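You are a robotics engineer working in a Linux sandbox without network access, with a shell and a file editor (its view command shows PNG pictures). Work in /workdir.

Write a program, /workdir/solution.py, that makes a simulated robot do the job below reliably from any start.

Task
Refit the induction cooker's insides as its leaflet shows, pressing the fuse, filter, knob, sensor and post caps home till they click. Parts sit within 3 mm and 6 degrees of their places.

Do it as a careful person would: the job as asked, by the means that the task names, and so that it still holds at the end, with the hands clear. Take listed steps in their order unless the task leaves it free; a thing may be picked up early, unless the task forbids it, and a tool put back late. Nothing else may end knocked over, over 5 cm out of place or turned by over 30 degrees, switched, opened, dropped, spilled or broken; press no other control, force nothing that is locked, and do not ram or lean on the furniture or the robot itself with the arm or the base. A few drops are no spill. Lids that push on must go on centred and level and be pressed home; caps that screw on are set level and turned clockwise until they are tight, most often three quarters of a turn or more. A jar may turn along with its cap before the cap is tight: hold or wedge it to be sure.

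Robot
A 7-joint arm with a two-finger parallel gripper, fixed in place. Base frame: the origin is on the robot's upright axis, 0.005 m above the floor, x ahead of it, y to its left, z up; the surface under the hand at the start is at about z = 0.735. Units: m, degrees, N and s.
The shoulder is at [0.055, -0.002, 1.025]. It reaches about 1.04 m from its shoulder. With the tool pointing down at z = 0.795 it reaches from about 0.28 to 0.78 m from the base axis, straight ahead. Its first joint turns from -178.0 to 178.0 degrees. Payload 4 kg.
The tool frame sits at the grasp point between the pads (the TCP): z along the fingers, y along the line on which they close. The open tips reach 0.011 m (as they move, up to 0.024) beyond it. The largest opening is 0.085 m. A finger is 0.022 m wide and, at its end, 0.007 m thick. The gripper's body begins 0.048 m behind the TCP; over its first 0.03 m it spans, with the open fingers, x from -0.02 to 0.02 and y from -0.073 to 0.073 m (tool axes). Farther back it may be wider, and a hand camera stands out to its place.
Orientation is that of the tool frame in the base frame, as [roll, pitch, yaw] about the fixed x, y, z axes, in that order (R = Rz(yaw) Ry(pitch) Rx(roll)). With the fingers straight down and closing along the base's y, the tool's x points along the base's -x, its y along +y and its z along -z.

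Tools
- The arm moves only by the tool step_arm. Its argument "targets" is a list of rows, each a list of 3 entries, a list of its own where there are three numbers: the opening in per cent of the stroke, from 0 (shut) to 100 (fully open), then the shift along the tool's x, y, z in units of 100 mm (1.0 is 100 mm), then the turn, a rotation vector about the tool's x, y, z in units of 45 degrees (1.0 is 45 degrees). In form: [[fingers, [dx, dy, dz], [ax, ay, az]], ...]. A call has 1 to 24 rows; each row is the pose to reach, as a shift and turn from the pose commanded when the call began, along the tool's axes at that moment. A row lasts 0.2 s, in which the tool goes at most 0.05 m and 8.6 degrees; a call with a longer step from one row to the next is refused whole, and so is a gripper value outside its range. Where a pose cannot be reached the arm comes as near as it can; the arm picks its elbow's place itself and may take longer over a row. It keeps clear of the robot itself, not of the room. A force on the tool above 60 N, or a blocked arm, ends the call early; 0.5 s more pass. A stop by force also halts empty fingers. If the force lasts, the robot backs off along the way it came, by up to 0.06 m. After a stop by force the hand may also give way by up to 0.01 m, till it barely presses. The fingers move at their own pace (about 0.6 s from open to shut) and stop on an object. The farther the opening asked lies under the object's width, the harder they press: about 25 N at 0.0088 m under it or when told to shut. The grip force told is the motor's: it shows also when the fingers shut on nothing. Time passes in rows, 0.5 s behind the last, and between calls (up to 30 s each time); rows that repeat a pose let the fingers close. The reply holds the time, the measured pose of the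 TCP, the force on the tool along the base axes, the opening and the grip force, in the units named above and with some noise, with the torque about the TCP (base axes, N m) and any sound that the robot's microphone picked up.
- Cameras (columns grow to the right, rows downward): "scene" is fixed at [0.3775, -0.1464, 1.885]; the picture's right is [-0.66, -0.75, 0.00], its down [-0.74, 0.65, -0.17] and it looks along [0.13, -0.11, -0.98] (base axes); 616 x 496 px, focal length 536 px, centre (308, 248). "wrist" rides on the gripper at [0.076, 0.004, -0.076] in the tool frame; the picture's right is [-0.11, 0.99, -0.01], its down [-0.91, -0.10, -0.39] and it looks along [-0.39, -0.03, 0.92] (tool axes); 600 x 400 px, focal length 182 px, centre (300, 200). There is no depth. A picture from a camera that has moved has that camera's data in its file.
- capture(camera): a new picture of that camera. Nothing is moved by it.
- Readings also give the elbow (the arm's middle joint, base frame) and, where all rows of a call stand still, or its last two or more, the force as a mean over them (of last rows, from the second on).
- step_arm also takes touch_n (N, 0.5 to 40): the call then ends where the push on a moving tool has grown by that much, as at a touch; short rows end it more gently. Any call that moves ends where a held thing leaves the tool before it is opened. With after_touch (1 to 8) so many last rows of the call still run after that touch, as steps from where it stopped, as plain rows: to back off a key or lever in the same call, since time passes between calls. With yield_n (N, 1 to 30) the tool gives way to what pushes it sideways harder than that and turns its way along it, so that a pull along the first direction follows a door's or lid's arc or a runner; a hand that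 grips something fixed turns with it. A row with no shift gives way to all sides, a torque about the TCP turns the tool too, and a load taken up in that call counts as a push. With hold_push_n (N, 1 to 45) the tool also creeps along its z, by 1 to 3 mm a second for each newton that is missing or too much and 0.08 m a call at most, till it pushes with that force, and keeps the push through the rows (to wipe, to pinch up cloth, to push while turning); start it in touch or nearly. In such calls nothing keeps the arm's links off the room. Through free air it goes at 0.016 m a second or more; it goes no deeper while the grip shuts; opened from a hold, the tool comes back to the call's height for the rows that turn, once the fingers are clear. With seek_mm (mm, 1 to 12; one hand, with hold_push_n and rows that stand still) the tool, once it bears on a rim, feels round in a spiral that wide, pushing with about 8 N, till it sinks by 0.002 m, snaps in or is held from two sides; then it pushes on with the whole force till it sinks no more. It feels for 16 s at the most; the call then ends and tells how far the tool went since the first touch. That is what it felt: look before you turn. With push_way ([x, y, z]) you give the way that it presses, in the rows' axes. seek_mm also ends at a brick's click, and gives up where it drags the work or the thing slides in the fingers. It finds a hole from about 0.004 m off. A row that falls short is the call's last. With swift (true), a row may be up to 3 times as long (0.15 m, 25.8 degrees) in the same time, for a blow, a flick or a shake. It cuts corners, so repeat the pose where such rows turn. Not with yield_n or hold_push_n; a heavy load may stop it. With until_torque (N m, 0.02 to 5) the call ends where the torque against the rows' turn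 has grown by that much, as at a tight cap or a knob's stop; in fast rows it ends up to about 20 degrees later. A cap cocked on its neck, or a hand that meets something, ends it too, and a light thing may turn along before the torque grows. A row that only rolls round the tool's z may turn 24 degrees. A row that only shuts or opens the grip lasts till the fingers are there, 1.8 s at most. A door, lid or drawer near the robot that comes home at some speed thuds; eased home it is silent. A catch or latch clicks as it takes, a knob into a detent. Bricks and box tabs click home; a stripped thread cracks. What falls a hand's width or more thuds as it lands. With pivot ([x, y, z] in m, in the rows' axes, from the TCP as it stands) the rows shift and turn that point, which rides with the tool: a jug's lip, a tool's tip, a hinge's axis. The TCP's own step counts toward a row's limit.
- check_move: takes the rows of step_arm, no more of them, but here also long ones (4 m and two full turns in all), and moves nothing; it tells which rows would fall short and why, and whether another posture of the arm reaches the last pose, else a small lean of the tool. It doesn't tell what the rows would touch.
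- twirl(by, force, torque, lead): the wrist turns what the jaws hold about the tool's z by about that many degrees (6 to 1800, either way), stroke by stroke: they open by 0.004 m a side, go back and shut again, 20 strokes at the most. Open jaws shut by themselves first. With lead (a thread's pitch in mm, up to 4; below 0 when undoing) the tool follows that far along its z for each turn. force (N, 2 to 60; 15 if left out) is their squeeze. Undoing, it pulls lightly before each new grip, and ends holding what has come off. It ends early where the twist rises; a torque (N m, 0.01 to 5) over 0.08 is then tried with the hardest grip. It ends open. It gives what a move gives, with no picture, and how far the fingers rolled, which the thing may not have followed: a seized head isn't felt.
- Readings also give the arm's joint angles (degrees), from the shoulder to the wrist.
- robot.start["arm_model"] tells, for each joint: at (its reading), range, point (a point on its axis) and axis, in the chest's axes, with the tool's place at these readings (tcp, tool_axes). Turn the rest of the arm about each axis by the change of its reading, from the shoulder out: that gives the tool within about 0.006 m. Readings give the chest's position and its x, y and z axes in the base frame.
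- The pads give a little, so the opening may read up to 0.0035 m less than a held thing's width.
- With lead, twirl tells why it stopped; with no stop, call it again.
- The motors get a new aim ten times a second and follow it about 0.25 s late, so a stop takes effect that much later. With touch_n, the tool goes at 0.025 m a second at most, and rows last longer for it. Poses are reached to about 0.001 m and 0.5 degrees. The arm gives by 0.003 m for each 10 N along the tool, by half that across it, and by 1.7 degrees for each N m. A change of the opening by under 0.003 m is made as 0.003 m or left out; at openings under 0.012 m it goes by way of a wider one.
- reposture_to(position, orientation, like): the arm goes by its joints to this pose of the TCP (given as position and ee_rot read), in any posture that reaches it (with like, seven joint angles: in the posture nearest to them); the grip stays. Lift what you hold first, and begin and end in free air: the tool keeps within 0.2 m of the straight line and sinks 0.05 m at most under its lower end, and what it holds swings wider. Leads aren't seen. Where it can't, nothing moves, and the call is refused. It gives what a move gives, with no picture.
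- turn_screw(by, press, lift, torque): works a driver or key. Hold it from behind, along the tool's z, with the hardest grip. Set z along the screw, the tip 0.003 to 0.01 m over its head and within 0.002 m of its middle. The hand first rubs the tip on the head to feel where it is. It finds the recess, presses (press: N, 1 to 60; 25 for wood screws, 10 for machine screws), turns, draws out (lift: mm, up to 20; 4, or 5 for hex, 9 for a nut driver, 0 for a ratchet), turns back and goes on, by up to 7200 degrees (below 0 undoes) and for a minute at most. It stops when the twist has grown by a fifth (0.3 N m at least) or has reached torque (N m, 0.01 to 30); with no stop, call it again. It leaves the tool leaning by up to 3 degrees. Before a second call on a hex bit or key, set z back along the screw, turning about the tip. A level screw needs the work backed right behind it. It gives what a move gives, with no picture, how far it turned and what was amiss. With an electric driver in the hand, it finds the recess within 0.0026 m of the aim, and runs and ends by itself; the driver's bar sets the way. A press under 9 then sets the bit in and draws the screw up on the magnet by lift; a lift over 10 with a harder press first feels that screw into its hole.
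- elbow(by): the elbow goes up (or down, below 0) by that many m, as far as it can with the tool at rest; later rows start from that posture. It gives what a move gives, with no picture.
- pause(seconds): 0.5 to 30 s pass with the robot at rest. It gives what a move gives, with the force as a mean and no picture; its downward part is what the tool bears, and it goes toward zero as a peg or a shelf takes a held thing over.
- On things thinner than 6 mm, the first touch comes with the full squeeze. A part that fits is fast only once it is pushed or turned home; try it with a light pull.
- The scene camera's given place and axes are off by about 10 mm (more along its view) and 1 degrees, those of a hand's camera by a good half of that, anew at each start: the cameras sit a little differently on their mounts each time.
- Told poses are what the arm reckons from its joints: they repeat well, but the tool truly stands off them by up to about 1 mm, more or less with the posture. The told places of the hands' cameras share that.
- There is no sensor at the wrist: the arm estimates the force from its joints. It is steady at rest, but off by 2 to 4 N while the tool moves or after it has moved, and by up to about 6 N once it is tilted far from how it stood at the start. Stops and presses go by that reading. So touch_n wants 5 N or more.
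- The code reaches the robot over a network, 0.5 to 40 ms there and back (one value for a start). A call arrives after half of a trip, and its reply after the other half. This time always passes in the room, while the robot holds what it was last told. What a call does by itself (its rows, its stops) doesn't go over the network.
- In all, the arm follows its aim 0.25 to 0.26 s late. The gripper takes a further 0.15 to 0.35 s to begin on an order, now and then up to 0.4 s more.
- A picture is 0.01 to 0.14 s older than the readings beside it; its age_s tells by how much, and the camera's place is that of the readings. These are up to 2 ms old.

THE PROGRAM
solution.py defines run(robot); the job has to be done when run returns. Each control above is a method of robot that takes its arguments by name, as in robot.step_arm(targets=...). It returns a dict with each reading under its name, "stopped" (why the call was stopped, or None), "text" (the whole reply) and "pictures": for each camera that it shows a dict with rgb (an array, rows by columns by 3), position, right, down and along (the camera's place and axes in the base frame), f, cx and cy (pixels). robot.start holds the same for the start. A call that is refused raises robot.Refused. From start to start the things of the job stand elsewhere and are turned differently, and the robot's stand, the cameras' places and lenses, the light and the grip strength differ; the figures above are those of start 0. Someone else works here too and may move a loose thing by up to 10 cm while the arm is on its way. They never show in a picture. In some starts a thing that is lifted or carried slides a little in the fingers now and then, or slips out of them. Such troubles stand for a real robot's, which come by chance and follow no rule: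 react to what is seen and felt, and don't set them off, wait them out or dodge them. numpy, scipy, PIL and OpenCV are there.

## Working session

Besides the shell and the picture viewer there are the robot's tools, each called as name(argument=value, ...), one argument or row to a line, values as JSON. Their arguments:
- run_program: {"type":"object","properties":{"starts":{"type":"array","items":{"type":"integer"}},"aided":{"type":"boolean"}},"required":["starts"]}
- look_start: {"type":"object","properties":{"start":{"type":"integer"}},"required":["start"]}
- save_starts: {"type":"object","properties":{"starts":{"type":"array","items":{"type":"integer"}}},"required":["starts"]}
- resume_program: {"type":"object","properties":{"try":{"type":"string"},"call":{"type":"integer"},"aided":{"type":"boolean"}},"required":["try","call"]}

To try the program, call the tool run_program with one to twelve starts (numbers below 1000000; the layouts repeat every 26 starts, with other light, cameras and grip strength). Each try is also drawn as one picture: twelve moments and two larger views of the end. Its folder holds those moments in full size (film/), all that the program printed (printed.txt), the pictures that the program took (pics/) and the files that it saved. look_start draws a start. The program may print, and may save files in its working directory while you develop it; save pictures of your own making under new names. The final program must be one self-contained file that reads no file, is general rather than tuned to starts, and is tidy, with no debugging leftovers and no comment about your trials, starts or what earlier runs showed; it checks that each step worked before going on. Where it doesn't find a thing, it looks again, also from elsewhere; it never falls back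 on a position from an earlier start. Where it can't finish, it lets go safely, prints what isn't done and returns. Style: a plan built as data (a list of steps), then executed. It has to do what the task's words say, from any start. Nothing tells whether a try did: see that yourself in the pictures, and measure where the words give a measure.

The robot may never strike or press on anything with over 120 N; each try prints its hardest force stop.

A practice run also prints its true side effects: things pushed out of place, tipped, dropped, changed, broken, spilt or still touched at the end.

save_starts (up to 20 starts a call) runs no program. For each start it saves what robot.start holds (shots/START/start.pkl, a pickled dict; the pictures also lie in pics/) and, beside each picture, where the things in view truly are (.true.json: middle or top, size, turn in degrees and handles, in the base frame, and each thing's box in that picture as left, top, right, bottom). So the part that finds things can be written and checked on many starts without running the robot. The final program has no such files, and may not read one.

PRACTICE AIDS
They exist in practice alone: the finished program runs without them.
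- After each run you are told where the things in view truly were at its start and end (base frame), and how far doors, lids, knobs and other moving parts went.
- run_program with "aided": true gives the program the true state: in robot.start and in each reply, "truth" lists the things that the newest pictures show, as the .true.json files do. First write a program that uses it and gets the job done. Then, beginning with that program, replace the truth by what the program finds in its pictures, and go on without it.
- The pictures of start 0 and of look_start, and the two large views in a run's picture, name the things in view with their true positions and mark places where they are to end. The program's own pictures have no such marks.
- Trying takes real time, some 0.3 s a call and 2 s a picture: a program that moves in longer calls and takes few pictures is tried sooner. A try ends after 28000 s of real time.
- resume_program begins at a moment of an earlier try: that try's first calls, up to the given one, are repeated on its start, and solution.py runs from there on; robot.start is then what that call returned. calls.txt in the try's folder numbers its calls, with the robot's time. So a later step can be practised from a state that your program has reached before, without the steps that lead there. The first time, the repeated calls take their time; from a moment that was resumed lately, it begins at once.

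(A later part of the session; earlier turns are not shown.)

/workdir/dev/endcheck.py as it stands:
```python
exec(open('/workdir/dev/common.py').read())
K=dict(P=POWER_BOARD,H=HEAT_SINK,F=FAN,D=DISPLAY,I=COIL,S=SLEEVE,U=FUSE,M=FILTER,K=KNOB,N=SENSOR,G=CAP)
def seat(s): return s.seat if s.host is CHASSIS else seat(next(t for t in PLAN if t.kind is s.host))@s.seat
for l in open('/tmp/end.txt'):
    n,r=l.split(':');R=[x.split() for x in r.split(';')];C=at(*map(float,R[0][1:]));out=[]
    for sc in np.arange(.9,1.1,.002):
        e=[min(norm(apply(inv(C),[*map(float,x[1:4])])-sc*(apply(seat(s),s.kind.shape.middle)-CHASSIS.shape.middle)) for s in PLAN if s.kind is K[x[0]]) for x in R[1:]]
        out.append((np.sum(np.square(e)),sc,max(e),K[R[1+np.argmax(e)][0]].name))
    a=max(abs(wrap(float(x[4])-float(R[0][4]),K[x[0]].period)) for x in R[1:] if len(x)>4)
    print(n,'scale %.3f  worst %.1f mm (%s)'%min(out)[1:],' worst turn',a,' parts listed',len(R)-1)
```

run_program(
  starts=[52001,52028,52055,52083,52112,52139,52166,52195,52222,52249,52279,52306],
)

```text
start 52001: the program ran to its end; ended at 891 s after 616 calls; force stops 0; side effects: none; picture: runs/070_start52001/film.png
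truly, at the start (base frame, m): cooker chassis middle [0.38, -0.457, 0.772], turned -134.0 degrees; power board middle [0.679, -0.336, 0.755], turned 69.0 degrees; heat sink middle [0.556, -0.315, 0.753], turned -154.0 degrees; cooling fan middle [0.601, -0.133, 0.75], turned 42.0 degrees; display board middle [0.46, -0.208, 0.75], turned -156.0 degrees; induction coil middle [0.16, -0.695, 0.75], turned 58.0 degrees; blue sleeve middle [0.169, -0.473, 0.755], turned 160.0 degrees; blue sleeve middle [-0.011, -0.606, 0.755], turned -60.0 degrees; blue sleeve middle [0.029, -0.545, 0.755], turned 8.0 degrees; ceramic fuse middle [0.066, -0.515, 0.754], turned 102.0 degrees; mains filter middle [0.475, -0.264, 0.753], turned 50.0 degrees; red dial knob middle [0.614, -0.264, 0.748], turned 117.0 degrees; heat sensor middle [0.119, -0.434, 0.75], turned -104.0 degrees; green post cap middle [0.53, -0.247, 0.748], turned -170.0 degrees; green post cap middle [0.307, -0.265, 0.748], turned 34.0 degrees; green post cap middle [0.163, -0.392, 0.748], turned -149.0 degrees
truly, at the end (base frame, m): cooker chassis middle [0.38, -0.457, 0.772], turned -134.0 degrees; power board middle [0.448, -0.524, 0.77], turned -134.0 degrees; heat sink middle [0.498, -0.497, 0.771], turned 46.0 degrees; cooling fan middle [0.393, -0.388, 0.758], turned 46.0 degrees; display board middle [0.289, -0.369, 0.765], turned -134.0 degrees; induction coil middle [0.377, -0.454, 0.799], turned -134.0 degrees; blue sleeve middle [0.339, -0.55, 0.774], turned -135.0 degrees; blue sleeve middle [0.317, -0.396, 0.774], turned -25.0 degrees; blue sleeve middle [0.471, -0.413, 0.774], turned 75.0 degrees; ceramic fuse middle [0.393, -0.557, 0.767], turned 46.0 degrees; mains filter middle [0.311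, -0.473, 0.762], turned -134.0 degrees; red dial knob middle [0.255, -0.404, 0.773], turned 0.0 degrees; heat sensor middle [0.388, -0.464, 0.81], turned -82.0 degrees; green post cap middle [0.317, -0.396, 0.803], turned 163.0 degrees; green post cap middle [0.34, -0.55, 0.803], turned -118.0 degrees; green post cap middle [0.471, -0.413, 0.803], turned -55.0 degrees
All parts are fitted.

start 52028: the program ran to its end; ended at 992 s after 695 calls; force stops 0; side effects: none; picture: runs/070_start52028/film.png
truly, at the start (base frame, m): cooker chassis middle [0.409, -0.522, 0.779], turned -149.0 degrees; power board middle [0.681, -0.389, 0.763], turned -146.0 degrees; heat sink middle [0.542, -0.353, 0.762], turned -136.0 degrees; cooling fan middle [0.661, -0.154, 0.759], turned 110.0 degrees; display board middle [0.547, -0.211, 0.759], turned -153.0 degrees; induction coil middle [0.285, -0.743, 0.759], turned 127.0 degrees; blue sleeve middle [0.097, -0.59, 0.763], turned -160.0 degrees; blue sleeve middle [0.619, -0.302, 0.763], turned 84.0 degrees; blue sleeve middle [0.118, -0.643, 0.763], turned 155.0 degrees; ceramic fuse middle [0.772, -0.458, 0.762], turned -102.0 degrees; mains filter middle [0.177, -0.5, 0.761], turned -76.0 degrees; red dial knob middle [0.189, -0.622, 0.757], turned 174.0 degrees; heat sensor middle [0.368, -0.318, 0.759], turned 8.0 degrees; green post cap middle [0.207, -0.564, 0.757], turned -4.0 degrees; green post cap middle [0.02, -0.637, 0.757], turned 137.0 degrees; green post cap middle [0.678, -0.249, 0.757], turned -94.0 degrees
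truly, at the end (base frame, m): cooker chassis middle [0.409, -0.521, 0.779], turned -149.0 degrees; power board middle [0.452, -0.594, 0.777], turned -149.0 degrees; heat sink middle [0.502, -0.583, 0.778], turned -149.0 degrees; cooling fan middle [0.437, -0.465, 0.766], turned 30.0 degrees; display board middle [0.351, -0.424, 0.773], turned -149.0 degrees; induction coil middle [0.407, -0.519, 0.803], turned -149.0 degrees; blue sleeve middle [0.352, -0.592, 0.781], turned -134.0 degrees; blue sleeve middle [0.369, -0.454, 0.781], turned -173.0 degrees; ceramic fuse middle [0.396, -0.609, 0.775], turned -149.0 degrees; mains filter middle [0.346, -0.519, 0.769], turned -149.0 degrees; red dial knob middle [0.314, -0.446, 0.78], turned 100.0 degrees; heat sensor middle [0.413, -0.529, 0.813], turned -10.0 degrees; green post cap middle [0.498, -0.505, 0.807], turned 81.0 degrees; green post cap middle [0.369, -0.454, 0.807], turned 179.0 degrees; green post cap middle [0.352, -0.592, 0.807], turned 146.0 degrees
Mishap: the power board has slid in the fingers.
Mishap: the sleeve does not lie as it was seen.
All parts are fitted.

start 52055: the program ran to its end; ended at 836 s after 598 calls; force stops 0; side effects: none; picture: runs/070_start52055/film.png
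truly, at the start (base frame, m): cooker chassis middle [0.43, -0.431, 0.773], turned -143.0 degrees; power board middle [0.722, -0.274, 0.758], turned -141.0 degrees; heat sink middle [0.584, -0.236, 0.756], turned 68.0 degrees; cooling fan middle [0.687, -0.084, 0.753], turned -33.0 degrees; display board middle [0.396, -0.194, 0.754], turned -144.0 degrees; induction coil middle [0.178, -0.697, 0.753], turned 67.0 degrees; blue sleeve middle [0.256, -0.43, 0.758], turned -12.0 degrees; blue sleeve middle [0.232, -0.504, 0.758], turned 124.0 degrees; blue sleeve middle [0.303, -0.51, 0.758], turned 24.0 degrees; ceramic fuse middle [0.498, -0.231, 0.757], turned 143.0 degrees; mains filter middle [0.559, -0.163, 0.756], turned 24.0 degrees; red dial knob middle [0.146, -0.433, 0.752], turned 118.0 degrees; heat sensor middle [0.247, -0.322, 0.753], turned 105.0 degrees; green post cap middle [0.208, -0.459, 0.752], turned -47.0 degrees; green post cap middle [0.318, -0.589, 0.752], turned 21.0 degrees; green post cap middle [0.382, -0.63, 0.752], turned 0.0 degrees
truly, at the end (base frame, m): cooker chassis middle [0.43, -0.431, 0.773], turned -143.0 degrees; power board middle [0.481, -0.498, 0.771], turned -143.0 degrees; heat sink middle [0.528, -0.482, 0.772], turned -143.0 degrees; cooling fan middle [0.452, -0.372, 0.761], turned -53.0 degrees; display board middle [0.362, -0.342, 0.767], turned -143.0 degrees; induction coil middle [0.428, -0.429, 0.797], turned -143.0 degrees; blue sleeve middle [0.381, -0.508, 0.775], turned 150.0 degrees; blue sleeve middle [0.383, -0.369, 0.775], turned 79.0 degrees; ceramic fuse middle [0.427, -0.519, 0.769], turned 37.0 degrees; mains filter middle [0.367, -0.436, 0.764], turned -143.0 degrees; red dial knob middle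 [0.328, -0.367, 0.774], turned 49.0 degrees; heat sensor middle [0.436, -0.439, 0.807], turned 114.0 degrees; green post cap middle [0.517, -0.406, 0.801], turned 40.0 degrees; green post cap middle [0.383, -0.369, 0.801], turned 52.0 degrees; green post cap middle [0.381, -0.508, 0.801], turned 97.0 degrees
All parts are fitted.

start 52083: the program ran to its end; ended at 939 s after 633 calls; force stops 0; side effects: none; picture: runs/070_start52083/film.png
truly, at the start (base frame, m): cooker chassis middle [0.614, -0.203, 0.77], turned 172.0 degrees; power board middle [0.721, 0.132, 0.753], turned 86.0 degrees; heat sink middle [0.574, 0.025, 0.752], turned 167.0 degrees; cooling fan middle [0.51, 0.273, 0.748], turned -126.0 degrees; display board middle [0.477, 0.097, 0.749], turned -104.0 degrees; induction coil middle [0.662, -0.614, 0.748], turned 49.0 degrees; blue sleeve middle [0.537, 0.085, 0.754], turned -44.0 degrees; blue sleeve middle [0.491, -0.482, 0.754], turned -54.0 degrees; blue sleeve middle [0.453, -0.292, 0.754], turned -112.0 degrees; ceramic fuse middle [0.576, 0.15, 0.752], turned 85.0 degrees; mains filter middle [0.789, -0.18, 0.752], turned -8.0 degrees; red dial knob middle [0.821, -0.023, 0.747], turned -78.0 degrees; heat sensor middle [0.426, -0.553, 0.748], turned 76.0 degrees; green post cap middle [0.446, -0.075, 0.747], turned 170.0 degrees; green post cap middle [0.432, -0.136, 0.747], turned 126.0 degrees; green post cap middle [0.525, -0.423, 0.747], turned 164.0 degrees
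truly, at the end (base frame, m): cooker chassis middle [0.614, -0.203, 0.77], turned 172.0 degrees; power board middle [0.602, -0.291, 0.768], turned 172.0 degrees; heat sink middle [0.65, -0.314, 0.769], turned 172.0 degrees; cooling fan middle [0.674, -0.175, 0.757], turned 172.0 degrees; display board middle [0.63, -0.085, 0.763], turned 172.0 degrees; induction coil middle [0.615, -0.2, 0.795], turned 172.0 degrees; blue sleeve middle [0.625, -0.122, 0.772], turned -79.0 degrees; blue sleeve middle [0.521, -0.224, 0.772], turned -31.0 degrees; ceramic fuse middle [0.545, -0.267, 0.765], turned 172.0 degrees; mains filter middle [0.563, -0.16, 0.76], turned -8.0 degrees; red dial knob middle [0.584, -0.079, 0.771], turned -95.0 degrees; heat sensor middle [0.613, -0.213, 0.806], turned 113.0 degrees; green post cap middle [0.521, -0.224, 0.799], turned 178.0 degrees; green post cap middle [0.625, -0.121, 0.799], turned 59.0 degrees; green post cap middle [0.698, -0.249, 0.799], turned -173.0 degrees
Mishap: the sleeve does not lie as it was seen.
All parts are fitted.

start 52112: the program ran to its end; ended at 1025 s after 697 calls; force stops 0; side effects: none; picture: runs/070_start52112/film.png
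truly, at the start (base frame, m): cooker chassis middle [0.435, -0.447, 0.767], turned -141.0 degrees; power board middle [0.78, -0.318, 0.749], turned 69.0 degrees; heat sink middle [0.661, -0.272, 0.748], turned 45.0 degrees; cooling fan middle [0.686, -0.108, 0.744], turned 127.0 degrees; display board middle [0.544, -0.164, 0.744], turned -137.0 degrees; induction coil middle [0.277, -0.652, 0.744], turned -150.0 degrees; blue sleeve middle [0.659, -0.478, 0.749], turned -76.0 degrees; blue sleeve middle [0.261, -0.487, 0.749], turned 91.0 degrees; blue sleeve middle [0.584, -0.261, 0.749], turned -80.0 degrees; ceramic fuse middle [0.626, -0.19, 0.748], turned 92.0 degrees; mains filter middle [0.768, -0.165, 0.747], turned -159.0 degrees; red dial knob middle [0.095, -0.646, 0.742], turned 35.0 degrees; heat sensor middle [0.14, -0.582, 0.744], turned -41.0 degrees; green post cap middle [0.2, -0.538, 0.742], turned -92.0 degrees; green post cap middle [0.22, -0.462, 0.742], turned 75.0 degrees; green post cap middle [0.143, -0.522, 0.742], turned 78.0 degrees
truly, at the end (base frame, m): cooker chassis middle [0.435, -0.447, 0.767], turned -141.0 degrees; power board middle [0.495, -0.521, 0.764], turned -141.0 degrees; heat sink middle [0.548, -0.5, 0.766], turned 39.0 degrees; cooling fan middle [0.458, -0.38, 0.752], turned 129.0 degrees; display board middle [0.355, -0.348, 0.76], turned -141.0 degrees; induction coil middle [0.434, -0.444, 0.794], turned -141.0 degrees; blue sleeve middle [0.532, -0.414, 0.769], turned -94.0 degrees; blue sleeve middle [0.38, -0.379, 0.769], turned 161.0 degrees; blue sleeve middle [0.384, -0.536, 0.769], turned -113.0 degrees; mains filter middle [0.365, -0.455, 0.756], turned 39.0 degrees; red dial knob middle [0.317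, -0.379, 0.767], turned -12.0 degrees; heat sensor middle [0.443, -0.455, 0.805], turned -17.0 degrees; green post cap middle [0.384, -0.535, 0.798], turned -120.0 degrees; green post cap middle [0.532, -0.414, 0.798], turned 144.0 degrees; green post cap middle [0.38, -0.379, 0.798], turned 109.0 degrees
Mishap: the arm was stopped on its way (stopped in row 13: the held thing left the tool; the commanded pose is now the measured one).
All parts are fitted.

start 52139: the program ran to its end; ended at 875 s after 609 calls; force stops 0; side effects: none; picture: runs/070_start52139/film.png
truly, at the start (base frame, m): cooker chassis middle [0.409, -0.356, 0.765], turned 36.0 degrees; power board middle [0.666, -0.252, 0.748], turned -126.0 degrees; heat sink middle [0.723, -0.057, 0.746], turned -53.0 degrees; cooling fan middle [0.627, 0.009, 0.743], turned -23.0 degrees; display board middle [0.459, -0.08, 0.743], turned -138.0 degrees; induction coil middle [0.244, -0.689, 0.743], turned 109.0 degrees; blue sleeve middle [0.029, -0.678, 0.748], turned 0.0 degrees; blue sleeve middle [0.541, -0.14, 0.748], turned -49.0 degrees; blue sleeve middle [0.131, -0.521, 0.748], turned 155.0 degrees; ceramic fuse middle [0.658, -0.079, 0.747], turned 49.0 degrees; mains filter middle [-0.035, -0.594, 0.746], turned -58.0 degrees; red dial knob middle [0.06, -0.527, 0.741], turned -163.0 degrees; heat sensor middle [0.112, -0.607, 0.743], turned 100.0 degrees; green post cap middle [0.562, -0.249, 0.741], turned 103.0 degrees; green post cap middle [0.062, -0.489, 0.741], turned -10.0 degrees; green post cap middle [0.104, -0.442, 0.741], turned 177.0 degrees
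truly, at the end (base frame, m): cooker chassis middle [0.409, -0.356, 0.765], turned 36.0 degrees; power board middle [0.354, -0.281, 0.762], turned 36.0 degrees; heat sink middle [0.301, -0.298, 0.764], turned 36.0 degrees; cooling fan middle [0.383, -0.419, 0.751], turned -54.0 degrees; display board middle [0.482, -0.455, 0.758], turned 36.0 degrees; induction coil middle [0.41, -0.358, 0.791], turned 36.0 degrees; blue sleeve middle [0.313, -0.382, 0.767], turned -94.0 degrees; ceramic fuse middle [0.413, -0.258, 0.76], turned 36.0 degrees; mains filter middle [0.478, -0.351, 0.754], turned 36.0 degrees; red dial knob middle [0.52, -0.427, 0.766], turned -36.0 degrees; heat sensor middle [0.402, -0.347, 0.802], turned 124.0 degrees; green post cap middle [0.463, -0.273, 0.795], turned 146.0 degrees; green post cap middle [0.459, -0.425, 0.795], turned 37.0 degrees; green post cap middle [0.313, -0.382, 0.795], turned -91.0 degrees
All parts are fitted.

start 52166: the program ran to its end; ended at 1022 s after 699 calls; force stops 0; side effects: none; picture: runs/070_start52166/film.png
truly, at the start (base frame, m): cooker chassis middle [0.552, -0.47, 0.764], turned -157.0 degrees; power board middle [0.884, -0.257, 0.748], turned 140.0 degrees; heat sink middle [0.762, -0.077, 0.747], turned 161.0 degrees; cooling fan middle [0.664, -0.294, 0.743], turned -92.0 degrees; display board middle [0.6, -0.123, 0.744], turned -128.0 degrees; induction coil middle [0.369, -0.725, 0.743], turned 36.0 degrees; blue sleeve middle [0.344, -0.531, 0.748], turned -83.0 degrees; blue sleeve middle [0.229, -0.577, 0.748], turned 25.0 degrees; blue sleeve middle [0.247, -0.526, 0.748], turned -39.0 degrees; ceramic fuse middle [0.655, -0.171, 0.747], turned 7.0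 degrees; mains filter middle [0.384, -0.319, 0.746], turned -140.0 degrees; red dial knob middle [0.612, -0.247, 0.742], turned 128.0 degrees; heat sensor middle [0.167, -0.702, 0.743], turned -146.0 degrees; green post cap middle [0.73, -0.168, 0.742], turned -69.0 degrees; green post cap middle [0.222, -0.506, 0.742], turned -115.0 degrees; green post cap middle [0.2, -0.72, 0.742], turned -105.0 degrees
truly, at the end (base frame, m): cooker chassis middle [0.552, -0.47, 0.764], turned -157.0 degrees; power board middle [0.586, -0.551, 0.762], turned -157.0 degrees; heat sink middle [0.638, -0.546, 0.763], turned 23.0 degrees; cooling fan middle [0.588, -0.417, 0.751], turned -157.0 degrees; display board middle [0.505, -0.362, 0.758], turned -157.0 degrees; induction coil middle [0.55, -0.467, 0.789], turned -157.0 degrees; blue sleeve middle [0.484, -0.535, 0.766], turned -71.0 degrees; blue sleeve middle [0.52, -0.395, 0.766], turned 64.0 degrees; ceramic fuse middle [0.526, -0.559, 0.76], turned -157.0 degrees; mains filter middle [0.487, -0.459, 0.754], turned -157.0 degrees; red dial knob middle [0.464, -0.38, 0.766], turned -178.0 degrees; heat sensor middle [0.555, -0.479, 0.799], turned -123.0 degrees; green post cap middle [0.646, -0.466, 0.793], turned -78.0 degrees; green post cap middle [0.484, -0.535, 0.793], turned -15.0 degrees; green post cap middle [0.52, -0.395, 0.793], turned -105.0 degrees
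Mishap: the sleeve does not lie as it was seen.
Mishap: the arm was stopped on its way (stopped in row 15: the held thing left the tool; the commanded pose is now the measured one).
All parts are fitted.

start 52195: the program ran to its end; ended at 823 s after 598 calls; force stops 0; side effects: none; picture: runs/070_start52195/film.png
truly, at the start (base frame, m): cooker chassis middle [0.475, -0.442, 0.775], turned -133.0 degrees; power board middle [0.657, -0.297, 0.76], turned -121.0 degrees; heat sink middle [0.562, -0.239, 0.758], turned -126.0 degrees; cooling fan middle [0.512, -0.146, 0.755], turned -101.0 degrees; display board middle [0.401, -0.174, 0.756], turned -122.0 degrees; induction coil middle [0.235, -0.797, 0.755], turned -52.0 degrees; blue sleeve middle [0.359, -0.292, 0.76], turned -163.0 degrees; blue sleeve middle [0.18, -0.547, 0.76], turned -18.0 degrees; blue sleeve middle [0.334, -0.588, 0.76], turned -169.0 degrees; ceramic fuse middle [0.121, -0.547, 0.759], turned 148.0 degrees; mains filter middle [0.26, -0.364, 0.758], turned -180.0 degrees; red dial knob middle [0.546, 0.009, 0.754], turned -163.0 degrees; heat sensor middle [0.18, -0.447, 0.755], turned 17.0 degrees; green post cap middle [0.093, -0.62, 0.754], turned 3.0 degrees; green post cap middle [0.628, -0.175, 0.754], turned -32.0 degrees; green post cap middle [0.215, -0.619, 0.754], turned 109.0 degrees
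truly, at the end (base frame, m): cooker chassis middle [0.475, -0.442, 0.775], turned -133.0 degrees; power board middle [0.536, -0.499, 0.773], turned -133.0 degrees; heat sink middle [0.58, -0.474, 0.774], turned -133.0 degrees; cooling fan middle [0.486, -0.381, 0.763], turned -133.0 degrees; display board middle [0.394, -0.365, 0.769], turned -133.0 degrees; induction coil middle [0.473, -0.44, 0.799], turned -133.0 degrees; blue sleeve middle [0.441, -0.524, 0.777], turned -173.0 degrees; blue sleeve middle [0.418, -0.388, 0.777], turned -145.0 degrees; ceramic fuse middle [0.487, -0.529, 0.771], turned 47.0 degrees; mains filter middle [0.415, -0.457, 0.766], turned 47.0 degrees; red dial knob middle [0.365, -0.396, 0.776], turned 67.0 degrees; heat sensor middle [0.482, -0.448, 0.808], turned 49.0 degrees; green post cap middle [0.44, -0.524, 0.803], turned -24.0 degrees; green post cap middle [0.419, -0.389, 0.803], turned -63.0 degrees; green post cap middle [0.555, -0.402, 0.803], turned -145.0 degrees; fuse rest middle [0.121, -0.548, 0.753], turned -31.0 degrees
All parts are fitted.

start 52222: the program ran to its end; ended at 823 s after 590 calls; force stops 0; side effects: none; picture: runs/070_start52222/film.png
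truly, at the start (base frame, m): cooker chassis middle [0.474, -0.413, 0.766], turned -137.0 degrees; power board middle [0.788, -0.347, 0.751], turned 113.0 degrees; heat sink middle [0.606, -0.287, 0.749], turned 27.0 degrees; cooling fan middle [0.672, -0.178, 0.746], turned -108.0 degrees; display board middle [0.505, -0.135, 0.746], turned -109.0 degrees; induction coil middle [0.259, -0.671, 0.746], turned -122.0 degrees; blue sleeve middle [0.124, -0.546, 0.751], turned 154.0 degrees; blue sleeve middle [0.395, -0.716, 0.751], turned -51.0 degrees; blue sleeve middle [0.545, -0.228, 0.751], turned 67.0 degrees; ceramic fuse middle [0.371, -0.229, 0.75], turned -23.0 degrees; mains filter middle [0.293, -0.311, 0.749], turned 30.0 degrees; red dial knob middle [0.62, -0.086, 0.744], turned -26.0 degrees; heat sensor middle [0.278, -0.495, 0.746], turned -7.0 degrees; green post cap middle [0.133, -0.481, 0.744], turned -173.0 degrees; green post cap middle [0.076, -0.597, 0.744], turned -36.0 degrees; green post cap middle [0.199, -0.556, 0.744], turned -161.0 degrees
truly, at the end (base frame, m): cooker chassis middle [0.474, -0.413, 0.766], turned -137.0 degrees; power board middle [0.532, -0.475, 0.764], turned -137.0 degrees; heat sink middle [0.577, -0.454, 0.765], turned 43.0 degrees; cooling fan middle [0.491, -0.351, 0.754], turned -137.0 degrees; display board middle [0.398, -0.329, 0.76], turned -138.0 degrees; induction coil middle [0.472, -0.41, 0.79], turned -137.0 degrees; blue sleeve middle [0.421, -0.355, 0.768], turned -21.0 degrees; blue sleeve middle [0.433, -0.494, 0.768], turned 51.0 degrees; ceramic fuse middle [0.48, -0.502, 0.762], turned 43.0 degrees; mains filter middle [0.412, -0.424, 0.757], turned -137.0 degrees; red dial knob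 middle [0.365, -0.358, 0.767], turned -158.0 degrees; heat sensor middle [0.481, -0.419, 0.8], turned 8.0 degrees; green post cap middle [0.559, -0.379, 0.794], turned -58.0 degrees; green post cap middle [0.421, -0.355, 0.794], turned 21.0 degrees; green post cap middle [0.433, -0.494, 0.794], turned 157.0 degrees
All parts are fitted.

start 52249: the program ran to its end; ended at 848 s after 591 calls; force stops 0; side effects: none; picture: runs/070_start52249/film.png
truly, at the start (base frame, m): cooker chassis middle [0.426, -0.539, 0.78], turned -151.0 degrees; power board middle [0.662, -0.422, 0.763], turned -164.0 degrees; heat sink middle [0.638, -0.335, 0.762], turned 9.0 degrees; cooling fan middle [0.717, -0.292, 0.758], turned 20.0 degrees; display board middle [0.449, -0.246, 0.758], turned -130.0 degrees; induction coil middle [0.206, -0.759, 0.758], turned -128.0 degrees; blue sleeve middle [0.088, -0.677, 0.763], turned -63.0 degrees; blue sleeve middle [0.246, -0.433, 0.763], turned -65.0 degrees; blue sleeve middle [-0.025, -0.669, 0.763], turned -82.0 degrees; ceramic fuse middle [0.658, -0.187, 0.762], turned -146.0 degrees; mains filter middle [0.165, -0.63, 0.761], turned -19.0 degrees; red dial knob middle [0.314, -0.376, 0.756], turned 13.0 degrees; heat sensor middle [0.498, -0.324, 0.758], turned 39.0 degrees; green post cap middle [0.082, -0.601, 0.756], turned -137.0 degrees; green post cap middle [0.124, -0.543, 0.756], turned 5.0 degrees; green post cap middle [0.042, -0.666, 0.756], turned -114.0 degrees
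truly, at the end (base frame, m): cooker chassis middle [0.426, -0.539, 0.78], turned -151.0 degrees; power board middle [0.471, -0.619, 0.778], turned -151.0 degrees; heat sink middle [0.525, -0.609, 0.779], turned 29.0 degrees; cooling fan middle [0.459, -0.479, 0.766], turned -61.0 degrees; display board middle [0.366, -0.432, 0.773], turned -151.0 degrees; induction coil middle [0.425, -0.537, 0.806], turned -150.0 degrees; blue sleeve middle [0.384, -0.465, 0.782], turned -33.0 degrees; blue sleeve middle [0.363, -0.615, 0.782], turned -40.0 degrees; ceramic fuse middle [0.41, -0.634, 0.775], turned 29.0 degrees; mains filter middle [0.358, -0.535, 0.77], turned -151.0 degrees; red dial knob middle [0.324, -0.455, 0.781], turned 93.0 degrees; heat sensor middle [0.431, -0.549, 0.817], turned 24.0 degrees; green post cap middle [0.363, -0.614, 0.81], turned -170.0 degrees; green post cap middle [0.524, -0.524, 0.81], turned 69.0 degrees; green post cap middle [0.385, -0.465, 0.81], turned -70.0 degrees
All parts are fitted.

start 52279: the program ran to its end; ended at 827 s after 598 calls; force stops 0; side effects: none; picture: runs/070_start52279/film.png
truly, at the start (base frame, m): cooker chassis middle [0.433, -0.395, 0.762], turned -149.0 degrees; power board middle [0.747, -0.262, 0.746], turned -158.0 degrees; heat sink middle [0.666, -0.177, 0.745], turned -171.0 degrees; cooling fan middle [0.685, -0.03, 0.742], turned 60.0 degrees; display board middle [0.497, -0.121, 0.742], turned -127.0 degrees; induction coil middle [0.321, -0.757, 0.742], turned 130.0 degrees; blue sleeve middle [0.498, -0.588, 0.746], turned -31.0 degrees; blue sleeve middle [0.207, -0.402, 0.746], turned -14.0 degrees; blue sleeve middle [0.013, -0.604, 0.746], turned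 -155.0 degrees; ceramic fuse middle [0.584, -0.202, 0.745], turned 70.0 degrees; mains filter middle [0.52, -0.205, 0.745], turned 36.0 degrees; red dial knob middle [0.22, -0.456, 0.74], turned -91.0 degrees; heat sensor middle [0.291, -0.48, 0.742], turned -90.0 degrees; green post cap middle [0.591, -0.124, 0.74], turned -74.0 degrees; green post cap middle [0.237, -0.487, 0.74], turned -155.0 degrees; green post cap middle [0.124, -0.492, 0.74], turned 35.0 degrees
truly, at the end (base frame, m): cooker chassis middle [0.433, -0.395, 0.762], turned -149.0 degrees; power board middle [0.476, -0.466, 0.76], turned -149.0 degrees; heat sink middle [0.524, -0.455, 0.761], turned -149.0 degrees; cooling fan middle [0.46, -0.34, 0.749], turned 31.0 degrees; display board middle [0.375, -0.3, 0.756], turned -149.0 degrees; induction coil middle [0.432, -0.393, 0.785], turned -149.0 degrees; blue sleeve middle [0.393, -0.33, 0.764], turned -20.0 degrees; blue sleeve middle [0.378, -0.466, 0.764], turned -124.0 degrees; ceramic fuse middle [0.422, -0.482, 0.757], turned 31.0 degrees; mains filter middle [0.371, -0.394, 0.752], turned 31.0 degrees; red dial knob middle [0.339, -0.322, 0.762], turned 19.0 degrees; heat sensor middle [0.438, -0.403, 0.795], turned -74.0 degrees; green post cap middle [0.393, -0.33, 0.789], turned -103.0 degrees; green post cap middle [0.521, -0.378, 0.789], turned -76.0 degrees; green post cap middle [0.378, -0.465, 0.789], turned -11.0 degrees
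All parts are fitted.

start 52306: the program ran to its end; ended at 937 s after 623 calls; force stops 0; side effects: none; picture: runs/070_start52306/film.png
truly, at the start (base frame, m): cooker chassis middle [0.369, -0.482, 0.777], turned -123.0 degrees; power board middle [0.6, -0.332, 0.76], turned -129.0 degrees; heat sink middle [0.467, -0.226, 0.759], turned -154.0 degrees; cooling fan middle [0.581, -0.128, 0.755], turned 174.0 degrees; display board middle [0.375, -0.22, 0.756], turned -134.0 degrees; induction coil middle [0.181, -0.751, 0.755], turned -37.0 degrees; blue sleeve middle [0.187, -0.571, 0.761], turned 163.0 degrees; blue sleeve middle [0.25, -0.656, 0.761], turned 158.0 degrees; blue sleeve middle [0.28, -0.285, 0.761], turned -162.0 degrees; ceramic fuse middle [0.059, -0.608, 0.759], turned -95.0 degrees; mains filter middle [0.131, -0.432, 0.759], turned 170.0 degrees; red dial knob middle [0.616, -0.487, 0.754], turned 64.0 degrees; heat sensor middle [0.566, -0.246, 0.755], turned 68.0 degrees; green post cap middle [0.014, -0.655, 0.754], turned -79.0 degrees; green post cap middle [0.081, -0.474, 0.754], turned 54.0 degrees; green post cap middle [-0.011, -0.582, 0.754], turned 86.0 degrees
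truly, at the end (base frame, m): cooker chassis middle [0.369, -0.482, 0.777], turned -123.0 degrees; power board middle [0.445, -0.531, 0.775], turned -123.0 degrees; heat sink middle [0.488, -0.497, 0.776], turned 57.0 degrees; cooling fan middle [0.369, -0.414, 0.764], turned 147.0 degrees; display board middle [0.267, -0.416, 0.77], turned -123.0 degrees; induction coil middle [0.366, -0.48, 0.803], turned -123.0 degrees; blue sleeve middle [0.348, -0.577, 0.779], turned 176.0 degrees; blue sleeve middle [0.298, -0.436, 0.779], turned -171.0 degrees; blue sleeve middle [0.447, -0.424, 0.779], turned 95.0 degrees; ceramic fuse middle [0.399, -0.572, 0.773], turned -123.0 degrees; mains filter middle [0.308, -0.51, 0.767], turned 57.0 degrees; red dial knob middle [0.241, -0.455, 0.778], turned -19.0 degrees; heat sensor middle [0.377, -0.487, 0.814], turned 34.0 degrees; green post cap middle [0.298, -0.437, 0.807], turned -34.0 degrees; green post cap middle [0.348, -0.577, 0.807], turned 53.0 degrees; green post cap middle [0.447, -0.424, 0.807], turned 57.0 degrees
Mishap: the display board does not lie as it was seen.
All parts are fitted.
```

```bash
cd /workdir; export OMP_NUM_THREADS=1; cp solution.py /tmp/solution_070.py; cp -r src /tmp/src_070; cat > /tmp/end.txt <<'E'
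52001: C 380 -457 772 -134; P 448 -524 770 -134; H 498 -497 771 46; F 393 -388 758 46; D 289 -369 765 -134; I 377 -454 799 -134; S 339 -550 774; S 317 -396 774; S 471 -413 774; U 393 -557 767 46; M 311 -473 762 -134; K 255 -404 773; N 388 -464 810; G 317 -396 803; G 340 -550 803; G 471 -413 803
52028: C 409 -521 779 -149; P 452 -594 777 -149; H 502 -583 778 -149; F 437 -465 766 30; D 351 -424 773 -149; I 407 -519 803 -149; S 352 -592 781; S 369 -454 781; U 396 -609 775 -149; M 346 -519 769 -149; K 314 -446 780; N 413 -529 813; G 498 -505 807; G 369 -454 807; G 352 -592 807
52055: C 430 -431 773 -143; P 481 -498 771 -143; H 528 -482 772 -143; F 452 -372 761 -53; D 362 -342 767 -143; I 428 -429 797 -143; S 381 -508 775; S 383 -369 775; U 427 -519 769 37; M 367 -436 764 -143; K 328 -367 774; N 436 -439 807; G 517 -406 801; G 383 -369 801; G 381 -508 801
52083: C 614 -203 770 172; P 602 -291 768 172; H 650 -314 769 172; F 674 -175 757 172; D 630 -85 763 172; I 615 -200 795 172; S 625 -122 772; S 521 -224 772; U 545 -267 765 172; M 563 -160 760 -8; K 584 -79 771; N 613 -213 806; G 521 -224 799; G 625 -121 799; G 698 -249 799
52112: C 435 -447 767 -141; P 495 -521 764 -141; H 548 -500 766 39; F 458 -380 752 129; D 355 -348 760 -141; I 434 -444 794 -141; S 532 -414 769; S 380 -379 769; S 384 -536 769; M 365 -455 756 39; K 317 -379 767; N 443 -455 805; G 384 -535 798; G 532 -414 798; G 380 -379 798
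52139: C 409 -356 765 36; P 354 -281 762 36; H 301 -298 764 36; F 383 -419 751 -54; D 482 -455 758 36; I 410 -358 791 36; S 313 -382 767; U 413 -258 760 36; M 478 -351 754 36; K 520 -427 766; N 402 -347 802; G 463 -273 795; G 459 -425 795; G 313 -382 795
52166: C 552 -470 764 -157; P 586 -551 762 -157; H 638 -546 763 23; F 588 -417 751 -157; D 505 -362 758 -157; I 550 -467 789 -157; S 484 -535 766; S 520 -395 766; U 526 -559 760 -157; M 487 -459 754 -157; K 464 -380 766; N 555 -479 799; G 646 -466 793; G 484 -535 793; G 520 -395 793
52195: C 475 -442 775 -133; P 536 -499 773 -133; H 580 -474 774 -133; F 486 -381 763 -133; D 394 -365 769 -133; I 473 -440 799 -133; S 441 -524 777; S 418 -388 777; U 487 -529 771 47; M 415 -457 766 47; K 365 -396 776; N 482 -448 808; G 440 -524 803; G 419 -389 803; G 555 -402 803
52222: C 474 -413 766 -137; P 532 -475 764 -137; H 577 -454 765 43; F 491 -351 754 -137; D 398 -329 760 -138; I 472 -410 790 -137; S 421 -355 768; S 433 -494 768; U 480 -502 762 43; M 412 -424 757 -137; K 365 -358 767; N 481 -419 800; G 559 -379 794; G 421 -355 794; G 433 -494 794
52249: C 426 -539 780 -151; P 471 -619 778 -151; H 525 -609 779 29; F 459 -479 766 -61; D 366 -432 773 -151; I 425 -537 806 -150; S 384 -465 782; S 363 -615 782; U 410 -634 775 29; M 358 -535 770 -151; K 324 -455 781; N 431 -549 817; G 363 -614 810; G 524 -524 810; G 385 -465 810
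52279: C 433 -395 762 -149; P 476 -466 760 -149; H 524 -455 761 -149; F 460 -340 749 31; D 375 -300 756 -149; I 432 -393 785 -149; S 393 -330 764; S 378 -466 764; U 422 -482 757 31; M 371 -394 752 31; K 339 -322 762; N 438 -403 795; G 393 -330 789; G 521 -378 789; G 378 -465 789
52306: C 369 -482 777 -123; P 445 -531 775 -123; H 488 -497 776 57; F 369 -414 764 147; D 267 -416 770 -123; I 366 -480 803 -123; S 348 -577 779; S 298 -436 779; S 447 -424 779; U 399 -572 773 -123; M 308 -510 767 57; K 241 -455 778; N 377 -487 814; G 298 -437 807; G 348 -577 807; G 447 -424 807
E
python3 dev/endcheck.py
```

```text
52001 scale 1.082  worst 1.2 mm (heat sensor)  worst turn 0.0  parts listed 15
52028 scale 0.966  worst 1.1 mm (fuse)  worst turn 1.0  parts listed 14
52055 scale 0.962  worst 1.5 mm (heat sensor)  worst turn 0.0  parts listed 14
52083 scale 1.016  worst 1.4 mm (knob)  worst turn 0.0  parts listed 14
52112 scale 1.086  worst 1.9 mm (heat sensor)  worst turn 0.0  parts listed 14
52139 scale 1.056  worst 2.0 mm (heat sensor)  worst turn 0.0  parts listed 13
52166 scale 1.002  worst 1.7 mm (knob)  worst turn 0.0  parts listed 14
52195 scale 0.952  worst 1.6 mm (knob)  worst turn 0.0  parts listed 14
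52222 scale 0.968  worst 1.9 mm (knob)  worst turn 1.0  parts listed 14
52249 scale 1.050  worst 1.9 mm (heat sensor)  worst turn 1.0  parts listed 14
52279 scale 0.948  worst 1.3 mm (sleeve)  worst turn 0.0  parts listed 14
52306 scale 1.038  worst 1.6 mm (fuse)  worst turn 0.0  parts listed 15
```

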